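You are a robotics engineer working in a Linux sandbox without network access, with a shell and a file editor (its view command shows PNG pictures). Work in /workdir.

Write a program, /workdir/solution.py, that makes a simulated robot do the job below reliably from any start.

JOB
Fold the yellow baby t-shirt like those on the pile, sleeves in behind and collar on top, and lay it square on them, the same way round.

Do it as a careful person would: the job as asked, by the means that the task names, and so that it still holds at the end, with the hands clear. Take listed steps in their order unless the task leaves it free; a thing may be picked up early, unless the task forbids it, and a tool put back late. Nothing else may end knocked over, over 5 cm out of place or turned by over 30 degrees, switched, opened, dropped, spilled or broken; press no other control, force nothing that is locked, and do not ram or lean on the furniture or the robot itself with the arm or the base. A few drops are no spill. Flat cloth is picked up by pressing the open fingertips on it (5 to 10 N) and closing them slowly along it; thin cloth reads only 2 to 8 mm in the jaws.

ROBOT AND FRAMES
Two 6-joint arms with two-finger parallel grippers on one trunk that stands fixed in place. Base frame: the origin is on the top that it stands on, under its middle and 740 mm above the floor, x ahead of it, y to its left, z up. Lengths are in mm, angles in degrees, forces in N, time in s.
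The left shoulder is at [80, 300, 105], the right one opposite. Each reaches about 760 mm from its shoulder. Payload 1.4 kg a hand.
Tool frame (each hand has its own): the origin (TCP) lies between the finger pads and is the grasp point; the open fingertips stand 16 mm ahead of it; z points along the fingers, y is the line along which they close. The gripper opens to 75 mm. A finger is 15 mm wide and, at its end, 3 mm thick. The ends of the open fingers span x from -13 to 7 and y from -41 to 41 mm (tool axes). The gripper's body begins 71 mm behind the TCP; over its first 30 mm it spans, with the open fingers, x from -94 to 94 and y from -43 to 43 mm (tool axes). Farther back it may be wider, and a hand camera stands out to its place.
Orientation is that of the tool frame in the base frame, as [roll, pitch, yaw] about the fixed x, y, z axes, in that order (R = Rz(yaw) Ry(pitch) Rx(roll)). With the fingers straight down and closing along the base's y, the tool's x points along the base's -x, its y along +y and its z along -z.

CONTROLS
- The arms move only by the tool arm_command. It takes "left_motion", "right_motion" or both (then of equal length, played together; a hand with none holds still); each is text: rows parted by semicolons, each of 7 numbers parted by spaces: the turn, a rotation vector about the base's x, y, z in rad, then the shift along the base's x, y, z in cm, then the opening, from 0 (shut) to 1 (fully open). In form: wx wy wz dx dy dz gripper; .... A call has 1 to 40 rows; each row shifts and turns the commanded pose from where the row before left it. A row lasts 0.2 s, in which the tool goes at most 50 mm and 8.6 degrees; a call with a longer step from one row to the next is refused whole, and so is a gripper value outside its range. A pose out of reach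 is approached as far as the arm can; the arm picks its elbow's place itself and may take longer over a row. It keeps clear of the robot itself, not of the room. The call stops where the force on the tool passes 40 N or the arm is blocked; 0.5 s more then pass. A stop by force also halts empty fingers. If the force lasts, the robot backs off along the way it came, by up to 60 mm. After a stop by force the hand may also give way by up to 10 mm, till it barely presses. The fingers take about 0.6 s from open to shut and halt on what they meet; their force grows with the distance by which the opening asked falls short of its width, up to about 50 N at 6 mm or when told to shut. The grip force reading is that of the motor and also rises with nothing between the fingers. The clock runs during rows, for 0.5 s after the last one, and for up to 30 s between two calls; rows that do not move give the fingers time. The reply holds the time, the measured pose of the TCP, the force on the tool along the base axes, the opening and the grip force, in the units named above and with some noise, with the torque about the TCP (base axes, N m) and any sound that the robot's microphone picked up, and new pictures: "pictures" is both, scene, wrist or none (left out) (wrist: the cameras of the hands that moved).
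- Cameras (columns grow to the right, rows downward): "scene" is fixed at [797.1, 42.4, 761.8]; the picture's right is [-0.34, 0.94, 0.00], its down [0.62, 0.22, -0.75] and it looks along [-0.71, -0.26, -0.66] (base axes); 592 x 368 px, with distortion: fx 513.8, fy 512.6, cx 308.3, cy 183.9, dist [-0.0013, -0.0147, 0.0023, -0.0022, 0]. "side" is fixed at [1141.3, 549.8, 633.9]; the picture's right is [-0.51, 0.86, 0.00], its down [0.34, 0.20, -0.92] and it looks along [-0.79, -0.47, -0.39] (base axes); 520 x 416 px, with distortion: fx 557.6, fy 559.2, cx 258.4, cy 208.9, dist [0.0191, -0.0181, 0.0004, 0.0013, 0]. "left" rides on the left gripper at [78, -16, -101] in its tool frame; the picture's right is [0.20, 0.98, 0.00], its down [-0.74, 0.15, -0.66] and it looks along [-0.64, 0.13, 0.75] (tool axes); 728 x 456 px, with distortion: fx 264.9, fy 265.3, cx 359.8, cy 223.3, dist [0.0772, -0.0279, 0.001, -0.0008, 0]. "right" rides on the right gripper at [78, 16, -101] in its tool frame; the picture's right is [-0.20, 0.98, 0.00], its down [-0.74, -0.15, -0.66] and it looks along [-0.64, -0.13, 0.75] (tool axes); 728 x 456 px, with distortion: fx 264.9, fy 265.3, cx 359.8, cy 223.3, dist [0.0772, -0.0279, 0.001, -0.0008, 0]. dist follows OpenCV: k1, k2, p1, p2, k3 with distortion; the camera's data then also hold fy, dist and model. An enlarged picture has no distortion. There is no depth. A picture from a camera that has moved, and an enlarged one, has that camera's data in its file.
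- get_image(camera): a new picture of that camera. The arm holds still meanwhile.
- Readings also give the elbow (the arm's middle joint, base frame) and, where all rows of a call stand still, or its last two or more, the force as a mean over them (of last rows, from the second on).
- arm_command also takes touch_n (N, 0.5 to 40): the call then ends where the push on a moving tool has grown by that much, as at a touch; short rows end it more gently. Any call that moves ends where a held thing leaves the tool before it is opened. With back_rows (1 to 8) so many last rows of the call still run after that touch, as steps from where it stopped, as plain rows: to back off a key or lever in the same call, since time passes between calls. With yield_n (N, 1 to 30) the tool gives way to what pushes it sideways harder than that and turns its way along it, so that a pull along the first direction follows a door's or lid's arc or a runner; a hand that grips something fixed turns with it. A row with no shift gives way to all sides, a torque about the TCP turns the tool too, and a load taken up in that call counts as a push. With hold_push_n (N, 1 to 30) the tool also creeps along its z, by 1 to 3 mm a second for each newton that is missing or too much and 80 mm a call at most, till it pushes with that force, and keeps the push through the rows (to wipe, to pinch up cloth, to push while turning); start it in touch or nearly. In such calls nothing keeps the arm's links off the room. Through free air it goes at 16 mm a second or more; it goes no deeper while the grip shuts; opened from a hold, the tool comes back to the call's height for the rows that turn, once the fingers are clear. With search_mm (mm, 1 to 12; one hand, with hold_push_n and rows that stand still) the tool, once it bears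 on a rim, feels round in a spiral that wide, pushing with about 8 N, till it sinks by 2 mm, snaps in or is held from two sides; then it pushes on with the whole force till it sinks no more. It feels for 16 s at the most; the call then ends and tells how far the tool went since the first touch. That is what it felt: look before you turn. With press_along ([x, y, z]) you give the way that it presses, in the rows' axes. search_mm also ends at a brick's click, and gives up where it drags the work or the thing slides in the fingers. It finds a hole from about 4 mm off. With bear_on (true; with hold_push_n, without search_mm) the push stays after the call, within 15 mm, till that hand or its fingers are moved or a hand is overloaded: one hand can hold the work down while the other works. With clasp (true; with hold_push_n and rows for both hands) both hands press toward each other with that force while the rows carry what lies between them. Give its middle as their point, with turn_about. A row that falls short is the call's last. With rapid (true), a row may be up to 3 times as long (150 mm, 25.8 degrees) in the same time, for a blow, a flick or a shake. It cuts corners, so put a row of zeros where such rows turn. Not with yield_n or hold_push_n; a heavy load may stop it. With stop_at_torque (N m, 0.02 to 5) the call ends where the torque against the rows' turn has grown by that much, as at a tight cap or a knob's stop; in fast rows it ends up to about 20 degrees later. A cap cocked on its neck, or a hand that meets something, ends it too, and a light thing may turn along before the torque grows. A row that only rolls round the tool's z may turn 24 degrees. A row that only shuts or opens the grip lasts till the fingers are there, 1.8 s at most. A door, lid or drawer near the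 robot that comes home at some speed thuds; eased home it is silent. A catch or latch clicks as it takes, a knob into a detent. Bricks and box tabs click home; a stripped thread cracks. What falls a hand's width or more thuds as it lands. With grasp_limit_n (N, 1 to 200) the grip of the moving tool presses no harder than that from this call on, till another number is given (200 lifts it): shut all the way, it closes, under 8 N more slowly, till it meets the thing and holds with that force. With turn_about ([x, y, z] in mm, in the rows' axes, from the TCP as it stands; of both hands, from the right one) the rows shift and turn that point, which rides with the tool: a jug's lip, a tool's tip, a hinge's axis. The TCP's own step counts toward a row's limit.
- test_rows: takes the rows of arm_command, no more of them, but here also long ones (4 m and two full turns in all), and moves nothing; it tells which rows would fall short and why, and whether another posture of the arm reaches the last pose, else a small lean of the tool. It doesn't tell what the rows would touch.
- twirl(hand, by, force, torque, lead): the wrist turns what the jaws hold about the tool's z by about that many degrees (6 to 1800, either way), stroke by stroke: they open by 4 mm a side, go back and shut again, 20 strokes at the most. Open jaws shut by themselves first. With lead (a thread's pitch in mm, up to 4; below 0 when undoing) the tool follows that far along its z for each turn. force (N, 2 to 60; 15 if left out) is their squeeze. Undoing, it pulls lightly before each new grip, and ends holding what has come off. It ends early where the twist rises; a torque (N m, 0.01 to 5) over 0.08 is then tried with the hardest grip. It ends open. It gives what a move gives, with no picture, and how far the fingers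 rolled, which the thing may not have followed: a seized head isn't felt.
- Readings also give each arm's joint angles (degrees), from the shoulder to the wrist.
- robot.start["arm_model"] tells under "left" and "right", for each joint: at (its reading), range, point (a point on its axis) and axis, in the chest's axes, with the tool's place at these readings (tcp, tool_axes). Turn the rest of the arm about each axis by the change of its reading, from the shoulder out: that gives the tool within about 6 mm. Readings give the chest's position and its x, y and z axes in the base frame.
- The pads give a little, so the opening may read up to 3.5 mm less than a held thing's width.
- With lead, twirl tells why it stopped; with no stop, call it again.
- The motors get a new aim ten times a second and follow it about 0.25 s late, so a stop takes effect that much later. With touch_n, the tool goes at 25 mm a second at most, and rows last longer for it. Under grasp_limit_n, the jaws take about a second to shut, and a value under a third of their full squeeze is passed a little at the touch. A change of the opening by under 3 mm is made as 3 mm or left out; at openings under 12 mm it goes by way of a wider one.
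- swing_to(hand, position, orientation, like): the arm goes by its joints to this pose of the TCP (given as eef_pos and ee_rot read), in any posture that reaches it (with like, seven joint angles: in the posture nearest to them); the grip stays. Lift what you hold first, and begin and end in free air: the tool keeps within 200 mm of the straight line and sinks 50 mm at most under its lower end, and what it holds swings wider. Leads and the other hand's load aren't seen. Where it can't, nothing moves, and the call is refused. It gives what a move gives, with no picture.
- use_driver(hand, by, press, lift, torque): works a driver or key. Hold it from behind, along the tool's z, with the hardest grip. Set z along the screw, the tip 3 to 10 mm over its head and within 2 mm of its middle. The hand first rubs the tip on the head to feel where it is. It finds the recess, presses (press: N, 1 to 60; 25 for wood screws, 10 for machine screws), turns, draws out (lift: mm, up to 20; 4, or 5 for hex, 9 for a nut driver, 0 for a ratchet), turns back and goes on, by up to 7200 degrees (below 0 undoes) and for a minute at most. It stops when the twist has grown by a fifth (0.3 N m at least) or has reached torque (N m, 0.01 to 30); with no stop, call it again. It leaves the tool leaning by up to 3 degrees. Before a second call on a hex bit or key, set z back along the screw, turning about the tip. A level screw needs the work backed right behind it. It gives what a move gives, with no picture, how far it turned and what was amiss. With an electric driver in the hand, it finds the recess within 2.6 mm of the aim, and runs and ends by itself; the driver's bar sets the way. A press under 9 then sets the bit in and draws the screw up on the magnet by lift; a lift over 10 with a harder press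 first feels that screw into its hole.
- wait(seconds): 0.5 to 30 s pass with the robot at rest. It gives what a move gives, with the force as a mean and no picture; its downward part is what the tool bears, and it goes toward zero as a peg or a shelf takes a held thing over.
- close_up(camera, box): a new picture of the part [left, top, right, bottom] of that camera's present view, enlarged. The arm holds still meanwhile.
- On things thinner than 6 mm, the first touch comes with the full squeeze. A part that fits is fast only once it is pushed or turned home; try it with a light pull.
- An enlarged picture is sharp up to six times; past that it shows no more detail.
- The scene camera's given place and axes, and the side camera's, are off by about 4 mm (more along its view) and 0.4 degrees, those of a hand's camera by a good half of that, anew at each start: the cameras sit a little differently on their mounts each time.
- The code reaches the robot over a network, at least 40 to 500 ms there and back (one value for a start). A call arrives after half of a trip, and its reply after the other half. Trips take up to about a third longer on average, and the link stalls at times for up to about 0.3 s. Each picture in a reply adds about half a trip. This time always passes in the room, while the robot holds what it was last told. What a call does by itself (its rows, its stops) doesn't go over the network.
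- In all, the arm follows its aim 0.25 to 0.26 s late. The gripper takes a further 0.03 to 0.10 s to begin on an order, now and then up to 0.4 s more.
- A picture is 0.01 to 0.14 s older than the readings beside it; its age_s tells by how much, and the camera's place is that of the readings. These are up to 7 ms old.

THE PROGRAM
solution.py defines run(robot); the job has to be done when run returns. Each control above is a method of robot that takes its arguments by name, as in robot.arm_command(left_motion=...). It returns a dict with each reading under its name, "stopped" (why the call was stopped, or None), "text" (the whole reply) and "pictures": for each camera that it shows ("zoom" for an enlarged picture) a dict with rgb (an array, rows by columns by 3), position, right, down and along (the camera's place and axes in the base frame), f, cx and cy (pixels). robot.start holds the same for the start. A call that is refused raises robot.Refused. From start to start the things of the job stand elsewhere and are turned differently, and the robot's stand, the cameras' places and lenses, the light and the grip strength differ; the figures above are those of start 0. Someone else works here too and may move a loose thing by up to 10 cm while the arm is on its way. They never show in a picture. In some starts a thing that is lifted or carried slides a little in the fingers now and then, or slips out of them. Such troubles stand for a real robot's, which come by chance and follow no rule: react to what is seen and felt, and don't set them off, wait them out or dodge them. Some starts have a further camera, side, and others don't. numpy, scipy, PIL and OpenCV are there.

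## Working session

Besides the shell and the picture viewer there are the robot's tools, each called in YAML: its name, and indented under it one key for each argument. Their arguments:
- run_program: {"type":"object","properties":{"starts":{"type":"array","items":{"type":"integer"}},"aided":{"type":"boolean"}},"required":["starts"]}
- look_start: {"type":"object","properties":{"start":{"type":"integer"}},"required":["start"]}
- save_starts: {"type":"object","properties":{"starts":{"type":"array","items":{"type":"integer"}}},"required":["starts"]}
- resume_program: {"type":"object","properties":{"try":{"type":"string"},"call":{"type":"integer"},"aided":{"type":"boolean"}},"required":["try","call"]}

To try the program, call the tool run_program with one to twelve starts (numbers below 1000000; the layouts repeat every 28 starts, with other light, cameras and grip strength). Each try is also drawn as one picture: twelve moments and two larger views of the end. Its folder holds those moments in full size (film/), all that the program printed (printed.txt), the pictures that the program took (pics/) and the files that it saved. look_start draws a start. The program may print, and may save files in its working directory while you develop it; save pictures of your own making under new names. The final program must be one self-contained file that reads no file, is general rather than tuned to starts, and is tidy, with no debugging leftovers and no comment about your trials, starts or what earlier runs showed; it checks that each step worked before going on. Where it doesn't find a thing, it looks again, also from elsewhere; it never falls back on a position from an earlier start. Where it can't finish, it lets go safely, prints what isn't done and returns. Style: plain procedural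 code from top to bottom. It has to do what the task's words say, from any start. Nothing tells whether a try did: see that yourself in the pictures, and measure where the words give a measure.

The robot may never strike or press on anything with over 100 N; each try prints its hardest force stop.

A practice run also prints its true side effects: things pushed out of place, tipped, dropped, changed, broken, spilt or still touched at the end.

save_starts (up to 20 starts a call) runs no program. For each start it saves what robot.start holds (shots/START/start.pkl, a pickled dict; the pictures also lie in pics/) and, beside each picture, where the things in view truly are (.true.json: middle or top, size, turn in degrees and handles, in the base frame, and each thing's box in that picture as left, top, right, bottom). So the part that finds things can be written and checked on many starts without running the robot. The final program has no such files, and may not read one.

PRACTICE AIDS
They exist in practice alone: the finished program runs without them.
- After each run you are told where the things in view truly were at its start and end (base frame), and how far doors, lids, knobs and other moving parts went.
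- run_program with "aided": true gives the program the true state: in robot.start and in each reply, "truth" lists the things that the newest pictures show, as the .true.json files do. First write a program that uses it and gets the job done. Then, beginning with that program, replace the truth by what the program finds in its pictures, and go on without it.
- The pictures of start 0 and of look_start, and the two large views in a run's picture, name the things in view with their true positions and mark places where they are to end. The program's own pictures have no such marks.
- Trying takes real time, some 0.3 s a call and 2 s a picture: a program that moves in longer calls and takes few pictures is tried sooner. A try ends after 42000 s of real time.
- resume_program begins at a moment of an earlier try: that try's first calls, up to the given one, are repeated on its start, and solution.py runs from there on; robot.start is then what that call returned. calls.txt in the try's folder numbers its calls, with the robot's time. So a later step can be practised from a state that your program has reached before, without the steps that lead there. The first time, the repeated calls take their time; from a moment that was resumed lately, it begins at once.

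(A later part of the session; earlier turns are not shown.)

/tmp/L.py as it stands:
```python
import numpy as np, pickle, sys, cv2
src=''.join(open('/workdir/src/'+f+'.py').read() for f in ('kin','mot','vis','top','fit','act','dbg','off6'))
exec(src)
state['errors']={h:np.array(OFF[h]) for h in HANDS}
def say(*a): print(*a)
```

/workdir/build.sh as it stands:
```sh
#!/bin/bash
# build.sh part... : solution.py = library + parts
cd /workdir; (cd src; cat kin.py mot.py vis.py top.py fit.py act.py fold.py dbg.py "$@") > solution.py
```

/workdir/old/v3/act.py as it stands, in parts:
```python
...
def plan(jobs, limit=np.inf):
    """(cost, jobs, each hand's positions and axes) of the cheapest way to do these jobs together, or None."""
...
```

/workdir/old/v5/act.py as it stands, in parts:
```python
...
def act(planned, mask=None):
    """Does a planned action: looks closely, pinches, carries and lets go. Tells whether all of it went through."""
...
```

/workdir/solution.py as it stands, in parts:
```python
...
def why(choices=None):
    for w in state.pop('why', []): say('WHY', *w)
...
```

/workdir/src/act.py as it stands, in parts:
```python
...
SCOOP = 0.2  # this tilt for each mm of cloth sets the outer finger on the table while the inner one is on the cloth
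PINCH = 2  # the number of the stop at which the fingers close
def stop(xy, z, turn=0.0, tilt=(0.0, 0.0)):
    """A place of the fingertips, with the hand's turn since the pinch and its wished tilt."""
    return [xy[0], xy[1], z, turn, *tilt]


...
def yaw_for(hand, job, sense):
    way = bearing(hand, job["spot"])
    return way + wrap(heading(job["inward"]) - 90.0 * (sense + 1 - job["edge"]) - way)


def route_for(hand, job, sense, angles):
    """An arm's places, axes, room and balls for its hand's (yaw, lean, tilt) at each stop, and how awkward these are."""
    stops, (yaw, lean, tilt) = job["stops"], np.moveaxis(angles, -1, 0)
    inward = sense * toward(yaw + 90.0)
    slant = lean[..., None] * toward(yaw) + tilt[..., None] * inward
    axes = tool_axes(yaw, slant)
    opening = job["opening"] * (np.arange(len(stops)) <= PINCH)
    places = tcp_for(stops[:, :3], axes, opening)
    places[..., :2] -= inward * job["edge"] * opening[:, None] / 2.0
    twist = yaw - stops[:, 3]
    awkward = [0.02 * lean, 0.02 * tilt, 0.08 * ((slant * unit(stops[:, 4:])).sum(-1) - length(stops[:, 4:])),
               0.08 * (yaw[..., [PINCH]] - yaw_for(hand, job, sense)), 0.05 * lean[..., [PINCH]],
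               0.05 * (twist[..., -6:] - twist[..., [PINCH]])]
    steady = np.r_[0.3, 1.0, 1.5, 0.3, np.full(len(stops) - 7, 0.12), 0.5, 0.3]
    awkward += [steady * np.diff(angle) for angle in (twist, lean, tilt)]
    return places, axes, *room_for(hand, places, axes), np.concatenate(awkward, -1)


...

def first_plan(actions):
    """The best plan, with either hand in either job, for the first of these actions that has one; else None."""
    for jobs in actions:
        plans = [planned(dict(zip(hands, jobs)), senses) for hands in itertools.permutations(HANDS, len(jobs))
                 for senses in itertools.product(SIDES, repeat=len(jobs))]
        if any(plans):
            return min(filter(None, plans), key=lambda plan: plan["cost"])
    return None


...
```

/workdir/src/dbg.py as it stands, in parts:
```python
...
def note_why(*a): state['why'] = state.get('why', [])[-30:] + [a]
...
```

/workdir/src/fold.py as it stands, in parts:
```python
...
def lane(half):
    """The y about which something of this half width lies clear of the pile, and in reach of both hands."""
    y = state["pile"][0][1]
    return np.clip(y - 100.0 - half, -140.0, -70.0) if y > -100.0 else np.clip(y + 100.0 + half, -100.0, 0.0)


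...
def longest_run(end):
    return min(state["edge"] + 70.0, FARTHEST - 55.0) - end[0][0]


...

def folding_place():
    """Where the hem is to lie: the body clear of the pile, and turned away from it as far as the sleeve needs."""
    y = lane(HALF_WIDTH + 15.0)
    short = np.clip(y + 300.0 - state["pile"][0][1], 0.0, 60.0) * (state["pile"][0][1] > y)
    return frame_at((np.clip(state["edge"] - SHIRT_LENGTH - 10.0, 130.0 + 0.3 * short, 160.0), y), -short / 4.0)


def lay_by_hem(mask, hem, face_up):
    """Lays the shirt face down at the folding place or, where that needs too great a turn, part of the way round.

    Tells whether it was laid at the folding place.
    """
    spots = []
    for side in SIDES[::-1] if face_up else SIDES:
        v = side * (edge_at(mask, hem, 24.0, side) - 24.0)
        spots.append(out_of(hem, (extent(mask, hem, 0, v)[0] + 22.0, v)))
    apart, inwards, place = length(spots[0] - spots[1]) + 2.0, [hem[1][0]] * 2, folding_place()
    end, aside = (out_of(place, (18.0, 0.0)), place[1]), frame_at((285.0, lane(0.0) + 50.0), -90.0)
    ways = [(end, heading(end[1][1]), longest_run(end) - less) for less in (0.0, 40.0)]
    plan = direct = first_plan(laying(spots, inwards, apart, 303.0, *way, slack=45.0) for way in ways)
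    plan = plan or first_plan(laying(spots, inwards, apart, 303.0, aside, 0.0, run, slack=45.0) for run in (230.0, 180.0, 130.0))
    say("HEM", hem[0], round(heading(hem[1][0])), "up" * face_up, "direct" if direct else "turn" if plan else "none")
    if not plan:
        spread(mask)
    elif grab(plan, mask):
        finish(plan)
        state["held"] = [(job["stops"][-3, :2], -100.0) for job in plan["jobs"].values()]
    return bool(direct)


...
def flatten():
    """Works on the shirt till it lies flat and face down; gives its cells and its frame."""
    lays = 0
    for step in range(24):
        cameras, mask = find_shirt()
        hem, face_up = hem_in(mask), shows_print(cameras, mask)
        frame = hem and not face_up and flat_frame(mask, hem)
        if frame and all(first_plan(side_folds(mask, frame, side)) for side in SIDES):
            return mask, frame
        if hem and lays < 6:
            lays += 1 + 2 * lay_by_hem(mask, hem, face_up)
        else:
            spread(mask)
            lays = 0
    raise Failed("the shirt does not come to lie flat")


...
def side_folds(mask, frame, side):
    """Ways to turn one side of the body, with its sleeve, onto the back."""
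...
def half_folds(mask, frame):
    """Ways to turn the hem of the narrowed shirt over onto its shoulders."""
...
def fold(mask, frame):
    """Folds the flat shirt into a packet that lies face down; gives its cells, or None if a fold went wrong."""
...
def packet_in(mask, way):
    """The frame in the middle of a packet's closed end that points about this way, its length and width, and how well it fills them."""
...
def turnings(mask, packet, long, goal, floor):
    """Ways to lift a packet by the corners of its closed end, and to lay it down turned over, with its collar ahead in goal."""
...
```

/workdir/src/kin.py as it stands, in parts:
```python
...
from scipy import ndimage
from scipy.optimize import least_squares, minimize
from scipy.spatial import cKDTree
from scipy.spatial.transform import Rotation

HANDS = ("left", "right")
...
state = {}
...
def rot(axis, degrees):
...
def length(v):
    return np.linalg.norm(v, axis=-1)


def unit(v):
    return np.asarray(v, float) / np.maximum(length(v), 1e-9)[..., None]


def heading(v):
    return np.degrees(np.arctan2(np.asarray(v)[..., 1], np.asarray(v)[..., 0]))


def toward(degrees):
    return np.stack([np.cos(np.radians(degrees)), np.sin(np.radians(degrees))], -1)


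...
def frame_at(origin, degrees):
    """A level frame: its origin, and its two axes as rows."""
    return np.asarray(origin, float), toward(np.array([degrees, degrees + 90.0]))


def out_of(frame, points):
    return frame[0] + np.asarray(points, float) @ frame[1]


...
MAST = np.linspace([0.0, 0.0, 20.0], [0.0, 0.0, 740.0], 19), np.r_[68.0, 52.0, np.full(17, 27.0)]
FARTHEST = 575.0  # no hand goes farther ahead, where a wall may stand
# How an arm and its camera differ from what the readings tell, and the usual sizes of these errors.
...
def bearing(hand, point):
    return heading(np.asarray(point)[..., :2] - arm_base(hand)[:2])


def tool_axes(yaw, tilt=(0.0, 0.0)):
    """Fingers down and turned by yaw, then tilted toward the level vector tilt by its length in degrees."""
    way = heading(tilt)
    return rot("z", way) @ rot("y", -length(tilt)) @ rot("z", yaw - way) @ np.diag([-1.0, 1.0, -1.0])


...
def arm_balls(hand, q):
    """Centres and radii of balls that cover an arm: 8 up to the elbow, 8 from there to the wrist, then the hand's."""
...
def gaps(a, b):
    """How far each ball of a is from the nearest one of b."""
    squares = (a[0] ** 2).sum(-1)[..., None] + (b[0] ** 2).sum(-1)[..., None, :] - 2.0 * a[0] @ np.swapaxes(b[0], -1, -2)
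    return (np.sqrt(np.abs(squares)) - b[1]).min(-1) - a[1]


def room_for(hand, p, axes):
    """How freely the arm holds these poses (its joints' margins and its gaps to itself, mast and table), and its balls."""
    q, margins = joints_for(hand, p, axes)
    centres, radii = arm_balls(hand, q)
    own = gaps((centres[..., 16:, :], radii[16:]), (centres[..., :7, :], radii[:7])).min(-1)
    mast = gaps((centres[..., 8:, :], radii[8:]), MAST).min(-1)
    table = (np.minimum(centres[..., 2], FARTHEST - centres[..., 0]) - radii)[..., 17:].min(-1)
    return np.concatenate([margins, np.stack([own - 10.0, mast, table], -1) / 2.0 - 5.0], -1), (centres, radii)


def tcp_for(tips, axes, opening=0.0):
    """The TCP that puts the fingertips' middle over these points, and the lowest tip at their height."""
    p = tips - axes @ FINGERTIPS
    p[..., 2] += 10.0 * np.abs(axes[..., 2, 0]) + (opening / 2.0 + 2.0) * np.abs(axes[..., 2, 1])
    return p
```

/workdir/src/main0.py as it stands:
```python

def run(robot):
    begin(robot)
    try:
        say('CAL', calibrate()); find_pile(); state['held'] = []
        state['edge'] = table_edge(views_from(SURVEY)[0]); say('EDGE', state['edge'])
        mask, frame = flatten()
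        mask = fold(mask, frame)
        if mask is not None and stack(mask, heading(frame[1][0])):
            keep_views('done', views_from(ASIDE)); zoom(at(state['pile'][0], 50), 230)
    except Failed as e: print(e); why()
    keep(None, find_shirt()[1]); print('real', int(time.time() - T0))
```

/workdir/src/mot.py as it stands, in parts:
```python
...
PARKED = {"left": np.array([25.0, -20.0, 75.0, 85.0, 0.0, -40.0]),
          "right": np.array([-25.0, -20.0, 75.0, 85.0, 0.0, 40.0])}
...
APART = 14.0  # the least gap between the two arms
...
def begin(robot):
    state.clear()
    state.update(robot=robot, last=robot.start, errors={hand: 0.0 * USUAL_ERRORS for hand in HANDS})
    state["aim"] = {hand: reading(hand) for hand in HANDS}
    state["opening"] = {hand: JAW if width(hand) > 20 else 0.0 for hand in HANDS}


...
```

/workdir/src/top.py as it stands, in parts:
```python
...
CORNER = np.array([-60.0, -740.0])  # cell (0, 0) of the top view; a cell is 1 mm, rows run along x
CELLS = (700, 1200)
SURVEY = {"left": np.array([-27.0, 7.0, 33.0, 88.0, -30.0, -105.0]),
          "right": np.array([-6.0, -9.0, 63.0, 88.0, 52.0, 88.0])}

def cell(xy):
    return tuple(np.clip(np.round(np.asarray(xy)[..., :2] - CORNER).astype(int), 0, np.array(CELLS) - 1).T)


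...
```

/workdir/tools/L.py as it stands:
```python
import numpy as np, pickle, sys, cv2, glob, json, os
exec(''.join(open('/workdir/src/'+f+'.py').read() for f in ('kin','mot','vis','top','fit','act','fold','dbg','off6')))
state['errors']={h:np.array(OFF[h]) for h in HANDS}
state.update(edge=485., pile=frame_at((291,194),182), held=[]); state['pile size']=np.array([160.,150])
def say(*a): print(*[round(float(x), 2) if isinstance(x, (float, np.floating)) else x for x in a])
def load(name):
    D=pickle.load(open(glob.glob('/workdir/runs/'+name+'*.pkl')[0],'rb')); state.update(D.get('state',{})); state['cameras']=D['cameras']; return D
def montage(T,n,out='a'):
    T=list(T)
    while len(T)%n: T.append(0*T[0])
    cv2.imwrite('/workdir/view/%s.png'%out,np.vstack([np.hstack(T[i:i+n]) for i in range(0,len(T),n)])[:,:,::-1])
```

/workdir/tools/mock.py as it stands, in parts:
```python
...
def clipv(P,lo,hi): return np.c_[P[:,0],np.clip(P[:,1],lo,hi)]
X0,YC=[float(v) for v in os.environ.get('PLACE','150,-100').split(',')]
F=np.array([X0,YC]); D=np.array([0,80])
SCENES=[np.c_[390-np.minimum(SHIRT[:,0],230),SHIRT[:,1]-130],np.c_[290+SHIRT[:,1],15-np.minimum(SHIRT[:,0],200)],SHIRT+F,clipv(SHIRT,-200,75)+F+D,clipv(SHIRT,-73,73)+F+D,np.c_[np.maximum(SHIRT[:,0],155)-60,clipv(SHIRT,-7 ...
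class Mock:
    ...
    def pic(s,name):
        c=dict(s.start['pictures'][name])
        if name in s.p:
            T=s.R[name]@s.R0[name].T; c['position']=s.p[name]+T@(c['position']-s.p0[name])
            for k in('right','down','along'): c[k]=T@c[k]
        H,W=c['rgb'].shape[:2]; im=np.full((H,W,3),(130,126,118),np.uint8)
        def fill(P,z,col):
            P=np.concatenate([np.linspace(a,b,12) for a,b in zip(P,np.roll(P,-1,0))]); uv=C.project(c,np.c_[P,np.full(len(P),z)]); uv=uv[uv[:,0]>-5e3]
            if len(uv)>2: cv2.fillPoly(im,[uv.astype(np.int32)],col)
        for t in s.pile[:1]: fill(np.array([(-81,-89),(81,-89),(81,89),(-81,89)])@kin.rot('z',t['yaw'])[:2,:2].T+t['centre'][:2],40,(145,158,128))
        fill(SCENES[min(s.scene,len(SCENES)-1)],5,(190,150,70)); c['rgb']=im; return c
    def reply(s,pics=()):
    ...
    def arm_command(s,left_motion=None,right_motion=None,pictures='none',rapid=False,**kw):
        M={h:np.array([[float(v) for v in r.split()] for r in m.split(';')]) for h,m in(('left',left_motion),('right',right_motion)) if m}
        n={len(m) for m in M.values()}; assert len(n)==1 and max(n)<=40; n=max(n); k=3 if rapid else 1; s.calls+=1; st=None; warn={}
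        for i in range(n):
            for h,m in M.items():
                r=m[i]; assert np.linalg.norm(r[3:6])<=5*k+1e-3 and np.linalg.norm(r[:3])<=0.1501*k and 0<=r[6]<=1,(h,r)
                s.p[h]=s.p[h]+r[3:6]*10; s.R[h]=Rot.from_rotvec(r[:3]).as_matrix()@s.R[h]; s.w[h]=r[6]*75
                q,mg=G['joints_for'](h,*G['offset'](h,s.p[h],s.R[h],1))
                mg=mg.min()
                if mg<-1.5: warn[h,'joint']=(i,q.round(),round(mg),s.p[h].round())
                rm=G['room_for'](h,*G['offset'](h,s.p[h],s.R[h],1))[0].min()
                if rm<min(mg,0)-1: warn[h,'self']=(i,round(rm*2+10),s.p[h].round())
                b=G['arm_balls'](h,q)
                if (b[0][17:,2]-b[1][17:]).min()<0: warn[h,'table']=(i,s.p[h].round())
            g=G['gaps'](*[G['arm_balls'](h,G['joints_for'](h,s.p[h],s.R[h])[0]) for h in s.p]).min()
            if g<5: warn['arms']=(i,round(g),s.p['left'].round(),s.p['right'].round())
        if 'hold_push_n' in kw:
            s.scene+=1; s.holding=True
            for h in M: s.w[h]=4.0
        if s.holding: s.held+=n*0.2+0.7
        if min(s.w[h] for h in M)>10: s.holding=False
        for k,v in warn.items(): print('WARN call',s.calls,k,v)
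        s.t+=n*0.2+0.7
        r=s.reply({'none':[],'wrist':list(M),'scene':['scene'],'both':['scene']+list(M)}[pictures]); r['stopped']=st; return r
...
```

```bash
cd /workdir; cat > tools/feas.py <<'E'
exec(open('/workdir/tools/L.py').read())
import time
R=[(0,122),(195,122),(195,162),(250,190),(295,103),(325,43),(315,0)]
SHIRT=np.array(R+[(u,-v) for u,v in R[::-1]],float)
def poly(frame,P): return cv2.fillPoly(np.zeros(CELLS,np.uint8),[np.round(out_of(frame,P)-CORNER)[:,::-1].astype(np.int32)],1)>0
def clipv(P,lo,hi): return np.c_[P[:,0],np.clip(P[:,1],lo,hi)]
PILES=[p for p in json.load(open('/workdir/tools/piles.json')) if len(p)>1]
def setup(p):
    state['pile']=frame_at(p[1:3],p[3]+90); state['pile size']=np.array([166.,152]); state['edge']=p[1]+200 if p[2]>0 else FARTHEST
state['errors']={h:np.zeros(15) for h in HANDS}
E
cat > /tmp/f1.py <<'E'
exec(open('/workdir/tools/feas.py').read())
def grab(plan,mask): state['plan']=plan; return False
def spread(mask): state['plan']=None
say=lambda *a:None
for p in PILES:
    setup(p); t=time.time(); F=folding_place(); out=[]
    c=lambda plan: plan and round(plan['cost'])
    # both-sleeves state
    H=frame_at((440,lane(200)),180); m=poly(H,SHIRT)
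    for up in (True,False):
        d=lay_by_hem(m,H,up); out.append((d,c(state['plan'])))
    H=frame_at((285,lane(0)+68),-90); m=poly(H,SHIRT)
    d=lay_by_hem(m,H,False); out.append((d,c(state['plan'])))
    m=poly(F,SHIRT)
    for up in (False,True):
        d=lay_by_hem(m,F,up); out.append((d,c(state['plan'])))
    out.append([c(first_plan(side_folds(m,F,s))) for s in SIDES])
    m=poly(F,clipv(SHIRT,-74,74)); out.append(c(first_plan(half_folds(m,F))))
    m=poly(F,np.c_[np.maximum(SHIRT[:,0],167),clipv(SHIRT,-77,77)[:,1]]); P,size,fill=packet_in(m,heading(F[1][0]))
    r=None
    for k,a in enumerate(turnings(m,P,size[0],state['pile'],40)):
        r=first_plan([a])
        if r: break
    print(p,F[0],round(heading(F[1][0])),out,k,c(r),round(time.time()-t,1))
E
python3 /tmp/f1.py
```

```text
Still running in the background as job /tmp/bash_jobs.1000/30529aa87bdd (pid 6639).
```

```bash
cat /tmp/bash_jobs.1000/30529aa87bdd/stdout /tmp/bash_jobs.1000/30529aa87bdd/stderr; top -bn1 | head -12
```

```text
top - 01:54:45 up  5:10,  0 users,  load average: 2.03, 1.79, 1.00
Tasks: 83 total, 2 running, 81 sleep, 0 d-sleep, 0 stopped, 0 zombie
%Cpu(s): 95.0 us,  5.0 sy,  0.0 ni,  0.0 id,  0.0 wa,  0.0 hi,  0.0 si,  0.0 st 
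MiB Mem :   3984.7 total,   3369.2 free,    422.5 used,    416.4 buff/cache     
MiB Swap:      0.0 total,      0.0 free,      0.0 used.   3562.2 avail Mem 

  PID USER      PR  NI    VIRT    RES    SHR S  %CPU  %MEM     TIME+ COMMAND
 6643 agent     20   0  554784 125328  53312 R 198.4   3.1  19:15.31 python3.13
    1 root      10 -10   66508  13788   9968 S   5.0   0.3   0:44.73 process_a+
    2 root      20   0       0      0      0 S   0.0   0.0   0:00.00 kthreadd
    3 root      20   0       0      0      0 S   0.0   0.0   0:00.00 pool_work+
    4 root       0 -20       0      0      0 I   0.0   0.0   0:00.00 kworker/R+
```

```bash
kill -- -$(cat /tmp/bash_jobs.1000/30529aa87bdd/pid); cd /workdir; sed -i 's/for p in PILES:/for p in PILES[:int(sys.argv[1])]:/' /tmp/f1.py; OPENBLAS_NUM_THREADS=1 timeout 300 python3 -u -m cProfile -s tottime /tmp/f1.py 2 | head -40 | cut -c1-200
```

```text
[0, 265, 149, 90] [148. -88.] -15 [(True, 34), (False, 24), (True, 57), (False, None), (False, None), [11, None], None] 0 27 36.6
[1, 275, 183, 97] [144. -70.] -12 [(True, 29), (False, 22), (True, 48), (False, None), (False, None), [12, 104], None] 0 31 43.6
         6089826 function calls (6072098 primitive calls) in 80.584 seconds

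   Ordered by: internal time

   ncalls  tottime  percall  cumtime  percall filename:lineno(function)
   186704   28.445    0.000   28.445    0.000 {method 'reduce' of 'numpy.ufunc' objects}
    20900   25.458    0.001   52.743    0.003 <string>:148(gaps)
     1602    5.791    0.004    5.997    0.004 _decomp_svd.py:16(svd)
   125400    3.451    0.000    3.666    0.000 <string>:24(rot)
     8360    2.378    0.000    8.293    0.001 <string>:136(arm_balls)
     8360    1.699    0.000    3.032    0.000 <string>:106(joints_for)
     4180    1.314    0.000   71.755    0.017 <string>:711(judged)
     8360    1.263    0.000    3.320    0.000 <string>:126(arm_points)
     8360    0.975    0.000   44.678    0.005 <string>:679(route_for)
    25377    0.960    0.000    1.511    0.000 function_base.py:26(linspace)
     8360    0.791    0.000   40.099    0.005 <string>:154(room_for)
     8360    0.558    0.000    1.680    0.000 <string>:100(tool_axes)
    42637    0.493    0.000    0.532    0.000 shape_base.py:380(stack)
      110    0.405    0.004   75.226    0.684 trf.py:206(trf_bounds)
     8360    0.364    0.000    0.364    0.000 <string>:164(tcp_for)
    17557    0.363    0.000    0.492    0.000 <string>:47(toward)
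    16991    0.339    0.000    0.482    0.000 _index_tricks_impl.py:344(__getitem__)
    55643    0.315    0.000    0.624    0.000 _linalg.py:2623(norm)
    43302    0.233    0.000    0.243    0.000 <string>:43(heading)
     1710    0.208    0.000   67.203    0.039 <string>:718(slopes)
   141870    0.182    0.000    0.182    0.000 {built-in method numpy.zeros}
    66882    0.178    0.000    0.260    0.000 numeric.py:1420(normalize_axis_tuple)
    29825    0.175    0.000    0.175    0.000 {method 'dot' of 'numpy.ndarray' objects}
     8360    0.152    0.000    0.152    0.000 {method 'cumsum' of 'numpy.ndarray' objects}
    25080    0.147    0.000    0.162    0.000 _function_base_impl.py:1391(diff)
     8360    0.135    0.000    0.172    0.000 _stride_tricks_impl.py:340(_broadcast_to)
    33440    0.132    0.000    0.458    0.000 numeric.py:1482(moveaxis)
     1004    0.122    0.000    0.122    0.000 {method 'nonzero' of 'numpy.ndarray' objects}
   195460    0.107    0.000    0.111    0.000 {built-in method numpy.array}
   480166    0.104    0.000    0.147    0.000 {built-in method builtins.isinstance}
    17036    0.093    0.000    0.093    0.000 _methods.py:98(_clip)
     1822    0.089    0.000    0.136    0.000 common.py:467(CL_scaling_vector)
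     2250    0.071    0.000    0.260    0.000 common.py:57(solve_lsq_trust_region)
```

```bash
cd /workdir; python3 - <<'E'
s=open('src/act.py').read()
a=s.index('def route_for'); b=s.index('def first_plan')
new='''def slant_of(sense, angles):
    yaw, lean, tilt = np.moveaxis(angles, -1, 0)
    return lean[..., None] * toward(yaw) + sense * tilt[..., None] * toward(yaw + 90.0)


def route_for(job, sense, angles):
    """A hand's places and axes for its (yaw, lean, tilt) at each stop."""
    axes = tool_axes(angles[..., 0], slant_of(sense, angles))
    opening = job["opening"] * (np.arange(len(job["stops"])) <= PINCH)
    places = tcp_for(job["stops"][:, :3], axes, opening)
    places[..., :2] -= sense * toward(angles[..., 0] + 90.0) * job["edge"] * opening[:, None] / 2.0
    return places, axes


def awkwardness(hand, job, sense, angles):
    stops, (yaw, lean, tilt) = job["stops"], np.moveaxis(angles, -1, 0)
    twist = yaw - stops[:, 3]
    steady = np.r_[0.3, 1.0, 1.5, 0.3, np.full(len(stops) - 7, 0.12), 0.5, 0.3]
    return np.concatenate([0.02 * lean, 0.02 * tilt, 0.05 * lean[..., [PINCH]],
                           0.08 * ((slant_of(sense, angles) * unit(stops[:, 4:])).sum(-1) - length(stops[:, 4:])),
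                           0.08 * (yaw[..., [PINCH]] - yaw_for(hand, job, sense)), 0.05 * (twist[..., -6:] - twist[..., [PINCH]]),
                           *(steady * np.diff(angle) for angle in (twist, lean, tilt))], -1)


def planned(jobs, senses):
    """The plan for these jobs of the hands with the least awkward angles that leave the arms room, or None."""
    count = len(next(iter(jobs.values()))["stops"])
    if len(jobs) == 2 and unit((jobs["left"]["stops"] - jobs["right"]["stops"])[:, :2])[:, 1].min() < -0.75:
        return None
    start, free = np.zeros((2, count, len(jobs), 3))
    for i, (hand, job) in enumerate(jobs.items()):
        ways, yaw = bearing(hand, job["stops"]), yaw_for(hand, job, senses[i])
        if abs(yaw - ways[PINCH]) > 112.0 + job["slack"]:
            return None
        rolls = np.clip(yaw + job["stops"][:, 3] - ways, -100.0, 100.0)
        start[:, i], free[:, i] = np.c_[ways + rolls, 20.0 * toward(-rolls) * [1.0, senses[i]]], (100.0, 80.0, 80.0)
        start[PINCH, i], free[PINCH, i] = (yaw, 0.0, SCOOP * job["thick"] * job["edge"]), (job["slack"], 45.0, 0.1)

    def routes(x):
        return {hand: route_for(jobs[hand], senses[i], x.reshape(*x.shape[:-1], *start.shape)[..., i, :]) for i, hand in enumerate(jobs)}

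    def room(x):
        own, balls = zip(*(room_for(hand, *route) for hand, route in routes(x).items()))
        apart = gaps(*balls, *(arm_balls(hand, PARKED[hand]) for hand in HANDS if hand not in jobs))
        return np.concatenate([*own, (apart - APART) / 2.0], -1)

    def cramped(x):
        return 2.0 * np.maximum(0.0, 5.5 - room(x))

    def awkward(x):
        angles = x.reshape(*x.shape[:-1], *start.shape)
        return np.concatenate([awkwardness(hand, jobs[hand], senses[i], angles[..., i, :]) for i, hand in enumerate(jobs)], -1)

    def slopes(x):
        by_stop = cramped(x + 0.01 * np.tile(np.eye(start[0].size), count)) - cramped(x)
        return np.vstack([block_diag(*np.moveaxis(by_stop, 0, -1)), (awkward(x + 0.01 * np.eye(len(x))) - awkward(x)).T]) / 0.01

    fit = least_squares(lambda x: np.r_[cramped(x).ravel(), awkward(x)], start.ravel(), slopes,
                        ((start - free).ravel(), (start + free).ravel()), ftol=3e-3, max_nfev=40)
    note_why(list(jobs), senses, round(fit.cost), room(fit.x).min(1).round(), room(fit.x).argmin(1))
    return dict(cost=fit.cost, jobs=jobs, senses=senses, routes=routes(fit.x)) if room(fit.x).min() > 1.5 else None


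'''
open('src/act.py','w').write(s[:a]+new+s[b:])
s=open('src/kin.py').read().replace("from scipy.optimize import","from scipy.linalg import block_diag\nfrom scipy.optimize import").replace("from scipy.spatial import cKDTree\n","")
open('src/kin.py','w').write(s)
E
cat > /tmp/f2.py <<'E'
exec(open('/workdir/tools/feas.py').read())
setup(PILES[0]); F=folding_place(); m=poly(F,SHIRT); t=time.time()
first_plan(side_folds(m,F,-1)); why()
m=poly(F,clipv(SHIRT,-74,74)); first_plan(half_folds(m,F)); why(); print(time.time()-t)
E
OPENBLAS_NUM_THREADS=1 python3 /tmp/f2.py;  python3 /tmp/f2.py | tail -1; python3 -c "import threadpoolctl"
```

```text
WHY ['left', 'right'] (1.0, 1.0) 1373 [  5.   2. -10.   3.   6.  11.   5.   5.   5.   5.   6.   5.] [ 6 43  6 35 35 40 40 40 41 39 39 41]
WHY ['left', 'right'] (-1.0, 1.0) 1545 [  5.   2. -12.   1.   4.   5.   5.   6.   5.   6.   5.   5.] [13  5 35  5  8  8 13 13  5  5  5 13]
WHY ['right', 'left'] (1.0, 1.0) 2353 [  4.  -5. -14.  -1.   5.   6.   5.   5.   6.   6.   6.   5.] [ 7  7  7  7  7 16 40 16 16 35 35  3]
WHY ['right', 'left'] (1.0, -1.0) 7830 [  3.  -8. -23. -10.   3.   5.   5.   5.   5.   5.   5.   5.] [35  7 15 15  7 35 15 15 15  8 15 15]
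WHY ['right', 'left'] (-1.0, 1.0) 1310 [ 5. -0. -8.  4.  5.  6.  6.  7. 15. 18. 16.  5.] [ 3  7 16  7 16 16 16 16  3  3  3  3]
WHY ['right', 'left'] (-1.0, -1.0) 6086 [  4.  -4. -19.  -9.   5.   5.   5.   5.   5.   6.   5.   5.] [ 7 15 15 15  7 15 15 15 15 15 15  3]
WHY ['left', 'right'] (1.0, 1.0) 1082 [ 5.  3. -8.  3.  5.  7.  5.  5.  5.  5.  5.  5.] [35 43  2 35 35 40 40 40 41 39 39 39]
WHY ['left', 'right'] (-1.0, 1.0) 2644 [  5.   2. -16.   3.   5.   6.   7.   5.   5.   5.   5.   5.] [ 6 37  6  5  5  5  5 44 44 44 44 44]
WHY ['right', 'left'] (1.0, 1.0) 2195 [  4.  -4. -11.   1.   3.   5.   5.   5.   6.   5.   5.   5.] [ 7  7  7  7  7  7 16 16 35 35 35  3]
WHY ['right', 'left'] (1.0, -1.0) 8164 [  4.  -8. -25. -10.   2.   5.   5.   5.   5.   6.   5.   5.] [ 7  7 15 15  7  7 15 15 40 15 15 40]
WHY ['right', 'left'] (-1.0, 1.0) 1155 [ 5.  0. -8.  4.  5.  5.  5.  6.  7.  7.  7.  5.] [ 3  7 16 16 16 16 16 16 16 16 16  3]
WHY ['right', 'left'] (-1.0, -1.0) 6486 [  4.  -5. -21. -10.   5.   5.   5.   5.   5.   5.   5.   4.] [ 7 15 15 15 15 16 15 44 44 44 44 44]
WHY ['left', 'right'] (1.0, 1.0) 399 [ 5.  4. -1.  3.  5.  6.  5.  5.  6.  5.  5.  5.] [35 43 35 35 35 38 40 40 46 46 37 35]
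WHY ['left', 'right'] (-1.0, 1.0) 2508 [  5.   3. -14.   1.   5.   6.   7.   5.   5.   5.   5.   5.] [ 5 37  6  5  5  5 45 45 45 45 45 45]
WHY ['right', 'left'] (1.0, 1.0) 2358 [  4.  -3. -11.   2.   5.   6.   5.   5.   6.   5.   5.   5.] [ 7  7 36 36  7  7 38 38 35 35 35 35]
WHY ['right', 'left'] (1.0, -1.0) 23943 [  1.  -7. -52.  -8.  -3.   3.   4.   5.   5.   5.   5.   5.] [ 7  7 16 15  7  7  7 40 40 40 40 40]
WHY ['right', 'left'] (-1.0, 1.0) 1188 [ 5.  1. -8.  3.  5.  5.  5.  5. 13. 16. 16.  5.] [ 3  7 16 36 36 16 16 16 16 16 16  3]
WHY ['right', 'left'] (-1.0, -1.0) 7091 [  4.  -5. -22. -11.   5.   5.   5.   5.   5.   6.   5.   5.] [ 7 15 15 15 15 16 44 44 34 15 15  3]
WHY ['right', 'left'] (-1.0, 1.0) 669 [ 5.  4. -6. -1.  5.  5.  7.  9.  5.  5.  8.  5.] [40  7  7  7  7 35 40 40 16 19 16 16]
WHY ['right', 'left'] (-1.0, 1.0) 741 [ 5.  4. -7. -1.  5.  6.  6.  7.  5. 12. 10.  5.] [35  7  7  7  7 35 40 40 16 16 16  3]
2.0069022178649902
2.964501142501831Traceback (most recent call last):
  File "<string>", line 1, in <module>
    import threadpoolctl
ModuleNotFoundError: No module named 'threadpoolctl'
```

```bash
cd /workdir; cat > /tmp/f2.py <<'E'
exec(open('/workdir/tools/feas.py').read())
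setup([0,280,400,90]); FARTHEST=700
def c(actions):
    for k,a in enumerate(actions):
        p=first_plan([a])
        if p: return '%d:%3d'%(k,p['cost'])
    return '-----'
for h in map(int,sys.argv[1:]):
  print('heading',h)
  for y in (-130,-100,-70,-40):
    out=[]
    for x in (125,145,165,190,220):
        F=frame_at((x,y),h); m=poly(F,SHIRT)
        out.append(' '.join([c(side_folds(m,F,1)),c(side_folds(m,F,-1)),c(half_folds(poly(F,clipv(SHIRT,-74,74)),F))]))
    print('%5d'%y,' | '.join(out),flush=True)
E
export OPENBLAS_NUM_THREADS=1; python3 /tmp/f2.py -12 0 > /tmp/a.txt & python3 /tmp/f2.py -6 8 > /tmp/b.txt; wait; cat /tmp/a.txt /tmp/b.txt
```

```text
heading -12
 -130 0: 17 ----- ----- | 0: 13 ----- ----- | 0: 14 ----- ----- | 0: 12 ----- 0: 42 | 0: 13 1: 55 0: 51
 -100 0: 14 ----- ----- | 0: 11 ----- ----- | 0: 11 ----- ----- | 0: 10 1:103 0: 38 | 0: 11 0: 86 0: 45
  -70 0: 13 ----- ----- | 0: 12 2:119 ----- | 0: 12 0:100 ----- | 0: 11 0: 29 0: 38 | 0: 12 0: 21 0: 43
  -40 0: 14 0: 17 0: 31 | 0: 12 0: 19 0: 58 | 0: 11 0: 15 0: 35 | 0: 12 0: 19 0: 32 | 0: 12 0: 20 0: 47
heading 0
 -130 0: 20 ----- ----- | 0: 20 ----- ----- | 0: 16 ----- 0: 88 | 0: 16 2:125 0: 31 | 0: 16 1:135 0: 39
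 -100 0: 19 0: 53 ----- | 0: 17 ----- 0: 37 | 0: 13 2:156 0: 26 | 0: 14 1: 94 0: 29 | 0: 14 0:125 0: 39
  -70 0: 24 1: 56 0: 33 | 0: 17 0: 41 0: 22 | 0: 13 0: 75 0: 24 | 0: 12 0: 37 0: 30 | 0: 12 0: 29 0: 39
  -40 0: 17 0: 15 0: 21 | 0: 15 0: 14 0: 22 | 0: 13 0: 15 0: 23 | 0: 12 0: 19 0: 28 | 0: 15 0: 28 0: 48
heading -6
 -130 0: 18 ----- ----- | 0: 16 ----- ----- | 0: 16 ----- ----- | 0: 14 2: 83 0: 70 | 0: 14 1: 80 0: 45
 -100 0: 16 ----- ----- | 0: 14 ----- ----- | 0: 12 2:116 0: 38 | 0: 11 1: 89 0: 32 | 0: 12 0: 56 0: 44
  -70 0: 16 2:125 ----- | 0: 13 1: 76 1: 66 | 0: 11 0: 87 0: 27 | 0: 12 0: 26 0: 29 | 0: 12 0: 21 0: 38
  -40 0: 20 0: 15 ----- | 0: 12 0: 16 0: 67 | 0: 13 0: 17 0: 26 | 0: 14 0: 17 0: 30 | 0: 15 0: 22 0: 38
heading 8
 -130 0: 22 ----- ----- | 0: 21 ----- ----- | 0: 19 ----- 0: 41 | 0: 19 2:169 0: 28 | 0: 20 2: 99 0: 38
 -100 0: 16 0: 42 0:103 | 0: 17 2:176 0: 21 | 0: 18 2: 88 0: 25 | 0: 15 1:108 0: 29 | 0: 16 0:143 0: 39
  -70 0: 17 0: 31 0: 22 | 0: 17 0: 29 0: 22 | 0: 14 0: 45 0: 27 | 0: 14 0: 30 0: 30 | 0: 17 0: 64 0: 39
  -40 0: 18 0: 23 1: 21 | 0: 16 0: 13 0: 20 | 0: 15 0: 13 0: 24 | 0: 16 0: 22 0: 30 | 0: 15 0: 27 0: 37
```

```bash
cd /workdir; python3 - <<'E'
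import re
s=open('src/fold.py').read()
a=s.index('def folding_place'); b=s.index('def lay_by_hem')
s=s[:a]+'''def folding_place():
    """Where the hem is to lie: the body beside the pile, and the sleeve beyond it."""
    return frame_at((np.clip(state["pile"][0][0] - 115.0, 135.0, 200.0), lane(HALF_WIDTH)), 0.0)


'''+s[b:]
s=s.replace("return np.clip(y - 100.0 - half, -140.0, -70.0) if y > -100.0 else np.clip(y + 100.0 + half, -100.0, 0.0)","return np.clip(y - 100.0 - half, -140.0, -50.0) if y > -100.0 else np.clip(y + 100.0 + half, -70.0, 0.0)")
s=s.replace('''    return min(state["edge"] + 70.0, FARTHEST - 55.0) - end[0][0]''','''    return min(state["edge"] + 70.0, state["farthest"] - 55.0) - end[0][0]''')
open('src/fold.py','w').write(s)
s=open('src/kin.py').read()
s=s.replace("FARTHEST = 575.0  # no hand goes farther ahead, where a wall may stand","FARTHEST = 575.0  # unless the table is seen to end, a wall may stand beyond this").replace("FARTHEST - centres",'state["farthest"] - centres')
open('src/kin.py','w').write(s)
s=open('src/mot.py').read().replace("last=robot.start, errors","last=robot.start, farthest=FARTHEST, held=[], errors"); open('src/mot.py','w').write(s)
s=open('src/top.py').read(); a=s.index('SURVEY = '); b=s.index('\n\ndef cell'); open('src/top.py','w').write(s[:a]+s[b:])
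s=open('tools/feas.py').read().replace("else FARTHEST","else FARTHEST; state['farthest']=FARTHEST+150*(p[2]>0)"); open('tools/feas.py','w').write(s)
s=open('tools/L.py').read().replace("edge=485.,","edge=485., farthest=725.,"); open('tools/L.py','w').write(s)
s=open('src/main0.py').read().replace("say('EDGE', state['edge'])","say('EDGE', state['edge']); state['farthest'] += 150.0 * (state['edge'] < FARTHEST)"); open('src/main0.py','w').write(s)
E
sed -i 's/for p in PILES\[:int(sys.argv\[1\])\]:/for p in PILES[int(sys.argv[1])::2]:/' /tmp/f1.py
export OPENBLAS_NUM_THREADS=1; python3 /tmp/f1.py 0 > /tmp/a.txt & python3 /tmp/f1.py 1 > /tmp/b.txt; wait; cat /tmp/a.txt /tmp/b.txt | sed 's/True/D/g;s/False/t/g'
```

```text
[0, 265, 149, 90] [150. -73.] 0 [(D, 25), (t, 24), (D, 35), (D, 32), (t, 65), [15, 86], 22] 0 26 5.9
[2, 259, 213, 91] [144. -50.] 0 [(D, 22), (t, 27), (D, 32), (D, 40), (t, 34), [17, 16], 21] 1 39 6.7
[4, 232, 225, 95] [135. -50.] 0 [(D, 22), (t, 27), (D, 30), (D, 154), (t, 64), [17, 18], 20] 3 59 8.0
[6, 275, 166, 95] [160. -56.] 0 [(D, 22), (t, 26), (D, 32), (D, 22), (t, 28), [15, 30], 26] 0 29 6.7
[8, 270, 173, 87] [155. -50.] 0 [(D, 21), (t, 22), (D, 30), (D, 25), (t, 26), [13, 19], 21] 0 30 7.6
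[10, 223, 217, 90] [135. -50.] 0 [(D, 21), (t, 26), (D, 30), (t, 182), (t, 64), [17, 18], 20] 3 58 8.3
[12, 224, 141, 90] [135. -81.] 0 [(D, 25), (t, 24), (D, 33), (t, None), (t, None), [18, 36], 27] 0 23 8.8
[14, 186, -504, -82] [135. -70.] 0 [(D, 24), (t, 24), (D, 39), (D, 81), (t, None), [19, 30], 30] 5 None 6.4
[16, 300, 190, 89] [185. -50.] 0 [(D, 21), (t, 27), (D, 33), (D, 19), (t, 25), [12, 23], 29] 0 35 7.4
[18, 275, 144, 87] [160. -78.] 0 [(D, 24), (t, 24), (D, 34), (D, 24), (t, 53), [13, 101], 30] 0 25 7.4
[20, 302, 163, 85] [187. -59.] 0 [(D, 21), (t, 23), (D, 34), (D, 19), (t, 26), [13, 29], 31] 0 29 7.2
[22, 279, 180, 96] [164. -50.] 0 [(D, 22), (t, 22), (D, 29), (D, 20), (t, 26), [13, 21], 23] 0 30 6.5
[25, 237, 199, 90] [135. -50.] 0 [(D, 22), (t, 25), (D, 30), (t, 182), (t, 64), [17, 18], 20] 1 98 7.8
[27, 252, 256, 95] [137. -50.] 0 [(D, 23), (t, 26), (D, 30), (D, 52), (t, 56), [16, 16], 21] 2 74 6.6
[1, 275, 183, 97] [160. -50.] 0 [(D, 22), (t, 28), (D, 29), (D, 24), (t, 27), [13, 17], 22] 0 29 7.4
[3, 320, 184, 92] [200. -50.] 0 [(D, 21), (t, 27), (D, 33), (D, 21), (t, 28), [12, 28], 33] 0 31 6.7
[5, 239, 199, 91] [135. -50.] 0 [(D, 23), (t, 25), (D, 30), (t, 182), (t, 64), [17, 18], 20] 1 93 8.0
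[7, 125, -557, -89] [135. -70.] 0 [(D, 24), (t, 24), (D, 39), (D, 81), (t, None), [19, 30], 30] 5 None 6.4
[9, 288, 192, 90] [173. -50.] 0 [(D, 21), (t, 23), (D, 32), (D, 18), (t, 28), [13, 24], 26] 0 32 7.2
[11, 244, 263, 98] [135. -50.] 0 [(D, 22), (t, 26), (D, 30), (t, 182), (t, 64), [17, 18], 20] 3 49 8.6
[13, 300, 166, 94] [185. -56.] 0 [(D, 21), (t, 26), (D, 32), (D, 19), (t, 29), [13, 30], 30] 0 27 6.5
[15, 287, 167, 95] [172. -55.] 0 [(D, 22), (t, 26), (D, 30), (D, 20), (t, 27), [13, 27], 24] 0 31 7.4
[17, 270, 141, 95] [155. -81.] 0 [(D, 25), (t, 24), (D, 35), (D, 86), (t, 42), [14, 136], 29] 0 23 6.4
[19, 139, -537, -86] [135. -70.] 0 [(D, 24), (t, 24), (D, 39), (D, 81), (t, None), [19, 30], 30] 5 None 6.3
[21, 306, 208, 90] [191. -50.] 0 [(D, 21), (t, 22), (D, 33), (D, 20), (t, 31), [12, 28], 38] 0 34 6.4
[24, 276, 258, 96] [161. -50.] 0 [(D, 21), (t, 26), (D, 30), (D, 21), (t, 27), [13, 17], 24] 1 44 7.7
[26, 328, 161, 92] [200. -61.] 0 [(D, 25), (t, 25), (D, 34), (D, 21), (t, 34), [14, 32], 33] 0 32 6.9
```

```bash
cd /workdir; sed -i 's/for step in range(24):/for step in range(10):/' src/fold.py; ./build.sh main0.py; python3 - <<'E'
s=open('tools/mock.py').read()
s=s.replace("'150,-100'","'160,-56'").replace("D=np.array([0,80])","D=np.array([0,0])").replace("np.maximum(SHIRT[:,0],155)-60","np.maximum(SHIRT[:,0],167)")
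s=s.replace("SCENES=[","SCENES=[np.array([(200,-300),(400,-250),(350,-100),(220,-150.)]),")
s=s.replace("        fill(SCENES","        for t in s.pile[:1]: fill(np.array([(-20,40),(20,40),(20,46),(-20,46)])@kin.rot('z',t['yaw'])[:2,:2].T+t['centre'][:2],40,(95,104,84))\n        fill(SCENES")
open('tools/mock.py','w').write(s)
E
time python3 tools/mock.py 6; grep -v '^  t' /tmp/mock/log.txt | cut -c1-200
```

```text
CAL True
PILE [276. 166.] -175.0 [182. 165.]
EDGE 575.0
SPREAD [(array([ 203., -296.]), 73, 163), (array([ 348., -102.]), 91, 136)]
KEPT top02_spread t 8.9 area 25499 cost 21 [[[200, -300, 2], [220, -150, 2], [220, -150, 2], [200, -300, 2]], [480, -86, 2], 10]
  gone left 0 14742
  gone right 0 11756
  held False
  flat? [ 389. -130.] -180 widths [243. 242. 242. 242.] short [76. 97. 87. 97. 77.] sleeves [186. 186.]Traceback (most recent call last):
  File "/workdir/tools/mock.py", line 74, in <module>
    m=Mock(int(n)); G['run'](m); print('mock',n,'t',round(m.t),'held',round(m.held),'calls',m.calls)
                    ~~~~~~~~^^^
  File "<string>", line 1155, in run
  File "<string>", line 1002, in flatten
  File "<string>", line 969, in lay_by_hem
TypeError: can't multiply sequence by non-int of type 'numpy.bool'

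real	0m6.251s
user	0m11.097s
sys	0m0.146s
```

```bash
cd /workdir; sed -i 's/"up" \* face_up/"up" * int(face_up)/' src/fold.py; sed -i 's/s.w\[h\]=r\[6\]\*75$/s.w[h]=max(r[6]*75,4.0*s.holding)/' tools/mock.py; ./build.sh main0.py; time python3 tools/mock.py 6; grep -v '^  t' /tmp/mock/log.txt | cut -c1-200
```

```text
WARN call 9 ('right', 'joint') (10, array([  1.,  -3.,  44., 103.,  22., -90.]), -4, array([ 372., -270.,  365.]))
real 16
mock 6 t 160 held 69 calls 56
CAL True
PILE [276. 166.] -175.0 [182. 165.]
EDGE 575.0
SPREAD [(array([ 203., -296.]), 73, 163), (array([ 348., -102.]), 91, 136)]
KEPT top02_spread t 8.9 area 25499 cost 21 [[[200, -300, 2], [220, -150, 2], [220, -150, 2], [200, -300, 2]], [480, -86, 2], 10]
  gone left 0 14742
  gone right 0 11756
  held True
  flat? [ 389. -130.] 180 widths [243. 242. 241. 242.] short [77. 98. 87. 98. 76.] sleeves [186. 185.]
HEM [ 389. -130.] -180  turn
KEPT top03_lay_by_hem t 33.8 area 59427 cost 27 [[[390, -8, 2], [390, -252, 2], [160, 60, 2], [160, -320, 2]], [480, -86, 2], 10]
  gone left 0 34161
  gone right 0 21925
  held True
  flat? [289.  14.] -90 widths [241. 241. 241. 241.] short [105. 127. 117. 127. 106.] sleeves [171. 168.]
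HEM [290.  14.] -90  direct
KEPT top04_lay_by_hem t 54.3 area 48979 cost 29 [[[412, 15, 2], [168, 15, 2], [480, -185, 2], [100, -185, 2]], [480, -86, 2], 10]
  gone left 0 14090
  gone right 0 28400
  held True
  flat? [162. -56.] 0 widths [242. 241. 242. 241.] short [-0.  5.  3.  4.  3.] sleeves [189. 190.]
SIDE 1.0
KEPT top05_fold t 76.6 area 83611 cost 14 [[[160, 66, 2], [160, -178, 2], [410, 134, 2], [410, -246, 2]], [480, -86, 2], 10]
  gone left 195 32969
  gone right 229 16509
  held True
  edges [74. 74. 74. 74. 74. 74. 74. 73.] [120. 121. 121. 121. 121. 170. 186. 124.] [  0. 311.]
SIDE -1.0
KEPT top06_fold t 97.5 area 64948 cost 20 [[[160, 19, 2], [160, -178, 2], [410, 19, 2], [410, -246, 2]], [480, -86, 2], 10]
  gone left 165 8648
  gone right 0 20328
  held True
  edges [72. 72. 73. 73. 72. 72. 72. 73.] [71. 73. 72. 72. 72. 72. 72. 73.] [  0. 310.]
HALF
KEPT top07_fold t 117.6 area 45405 cost 24 [[[160, 17, 2], [160, -129, 2], [410, 17, 2], [410, -129, 2]], [480, -86, 2], 10]
  gone left 0 33358
  gone right 0 28221
  held True
PACKET [326. -56.] -0.4 [150. 147.] 0.96
KEPT top08_stack t 135.9 area 21323 cost 27 [[[327, 21, 2], [327, -133, 2], [410, 21, 2], [410, -133, 2]], [480, -86, 2], 10]
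  gone left 0 14005
  gone right 0 14005
  pile now [276. 165.] -175.04 0.01 20378
  held True
KEPT top11_end t 160.4 area 22646 cost None [[[327, 21, 2], [327, -133, 2], [410, 21, 2], [410, -133, 2]], [480, -86, 2], 10]
real	0m16.687s
user	0m29.026s
sys	0m0.266s
```

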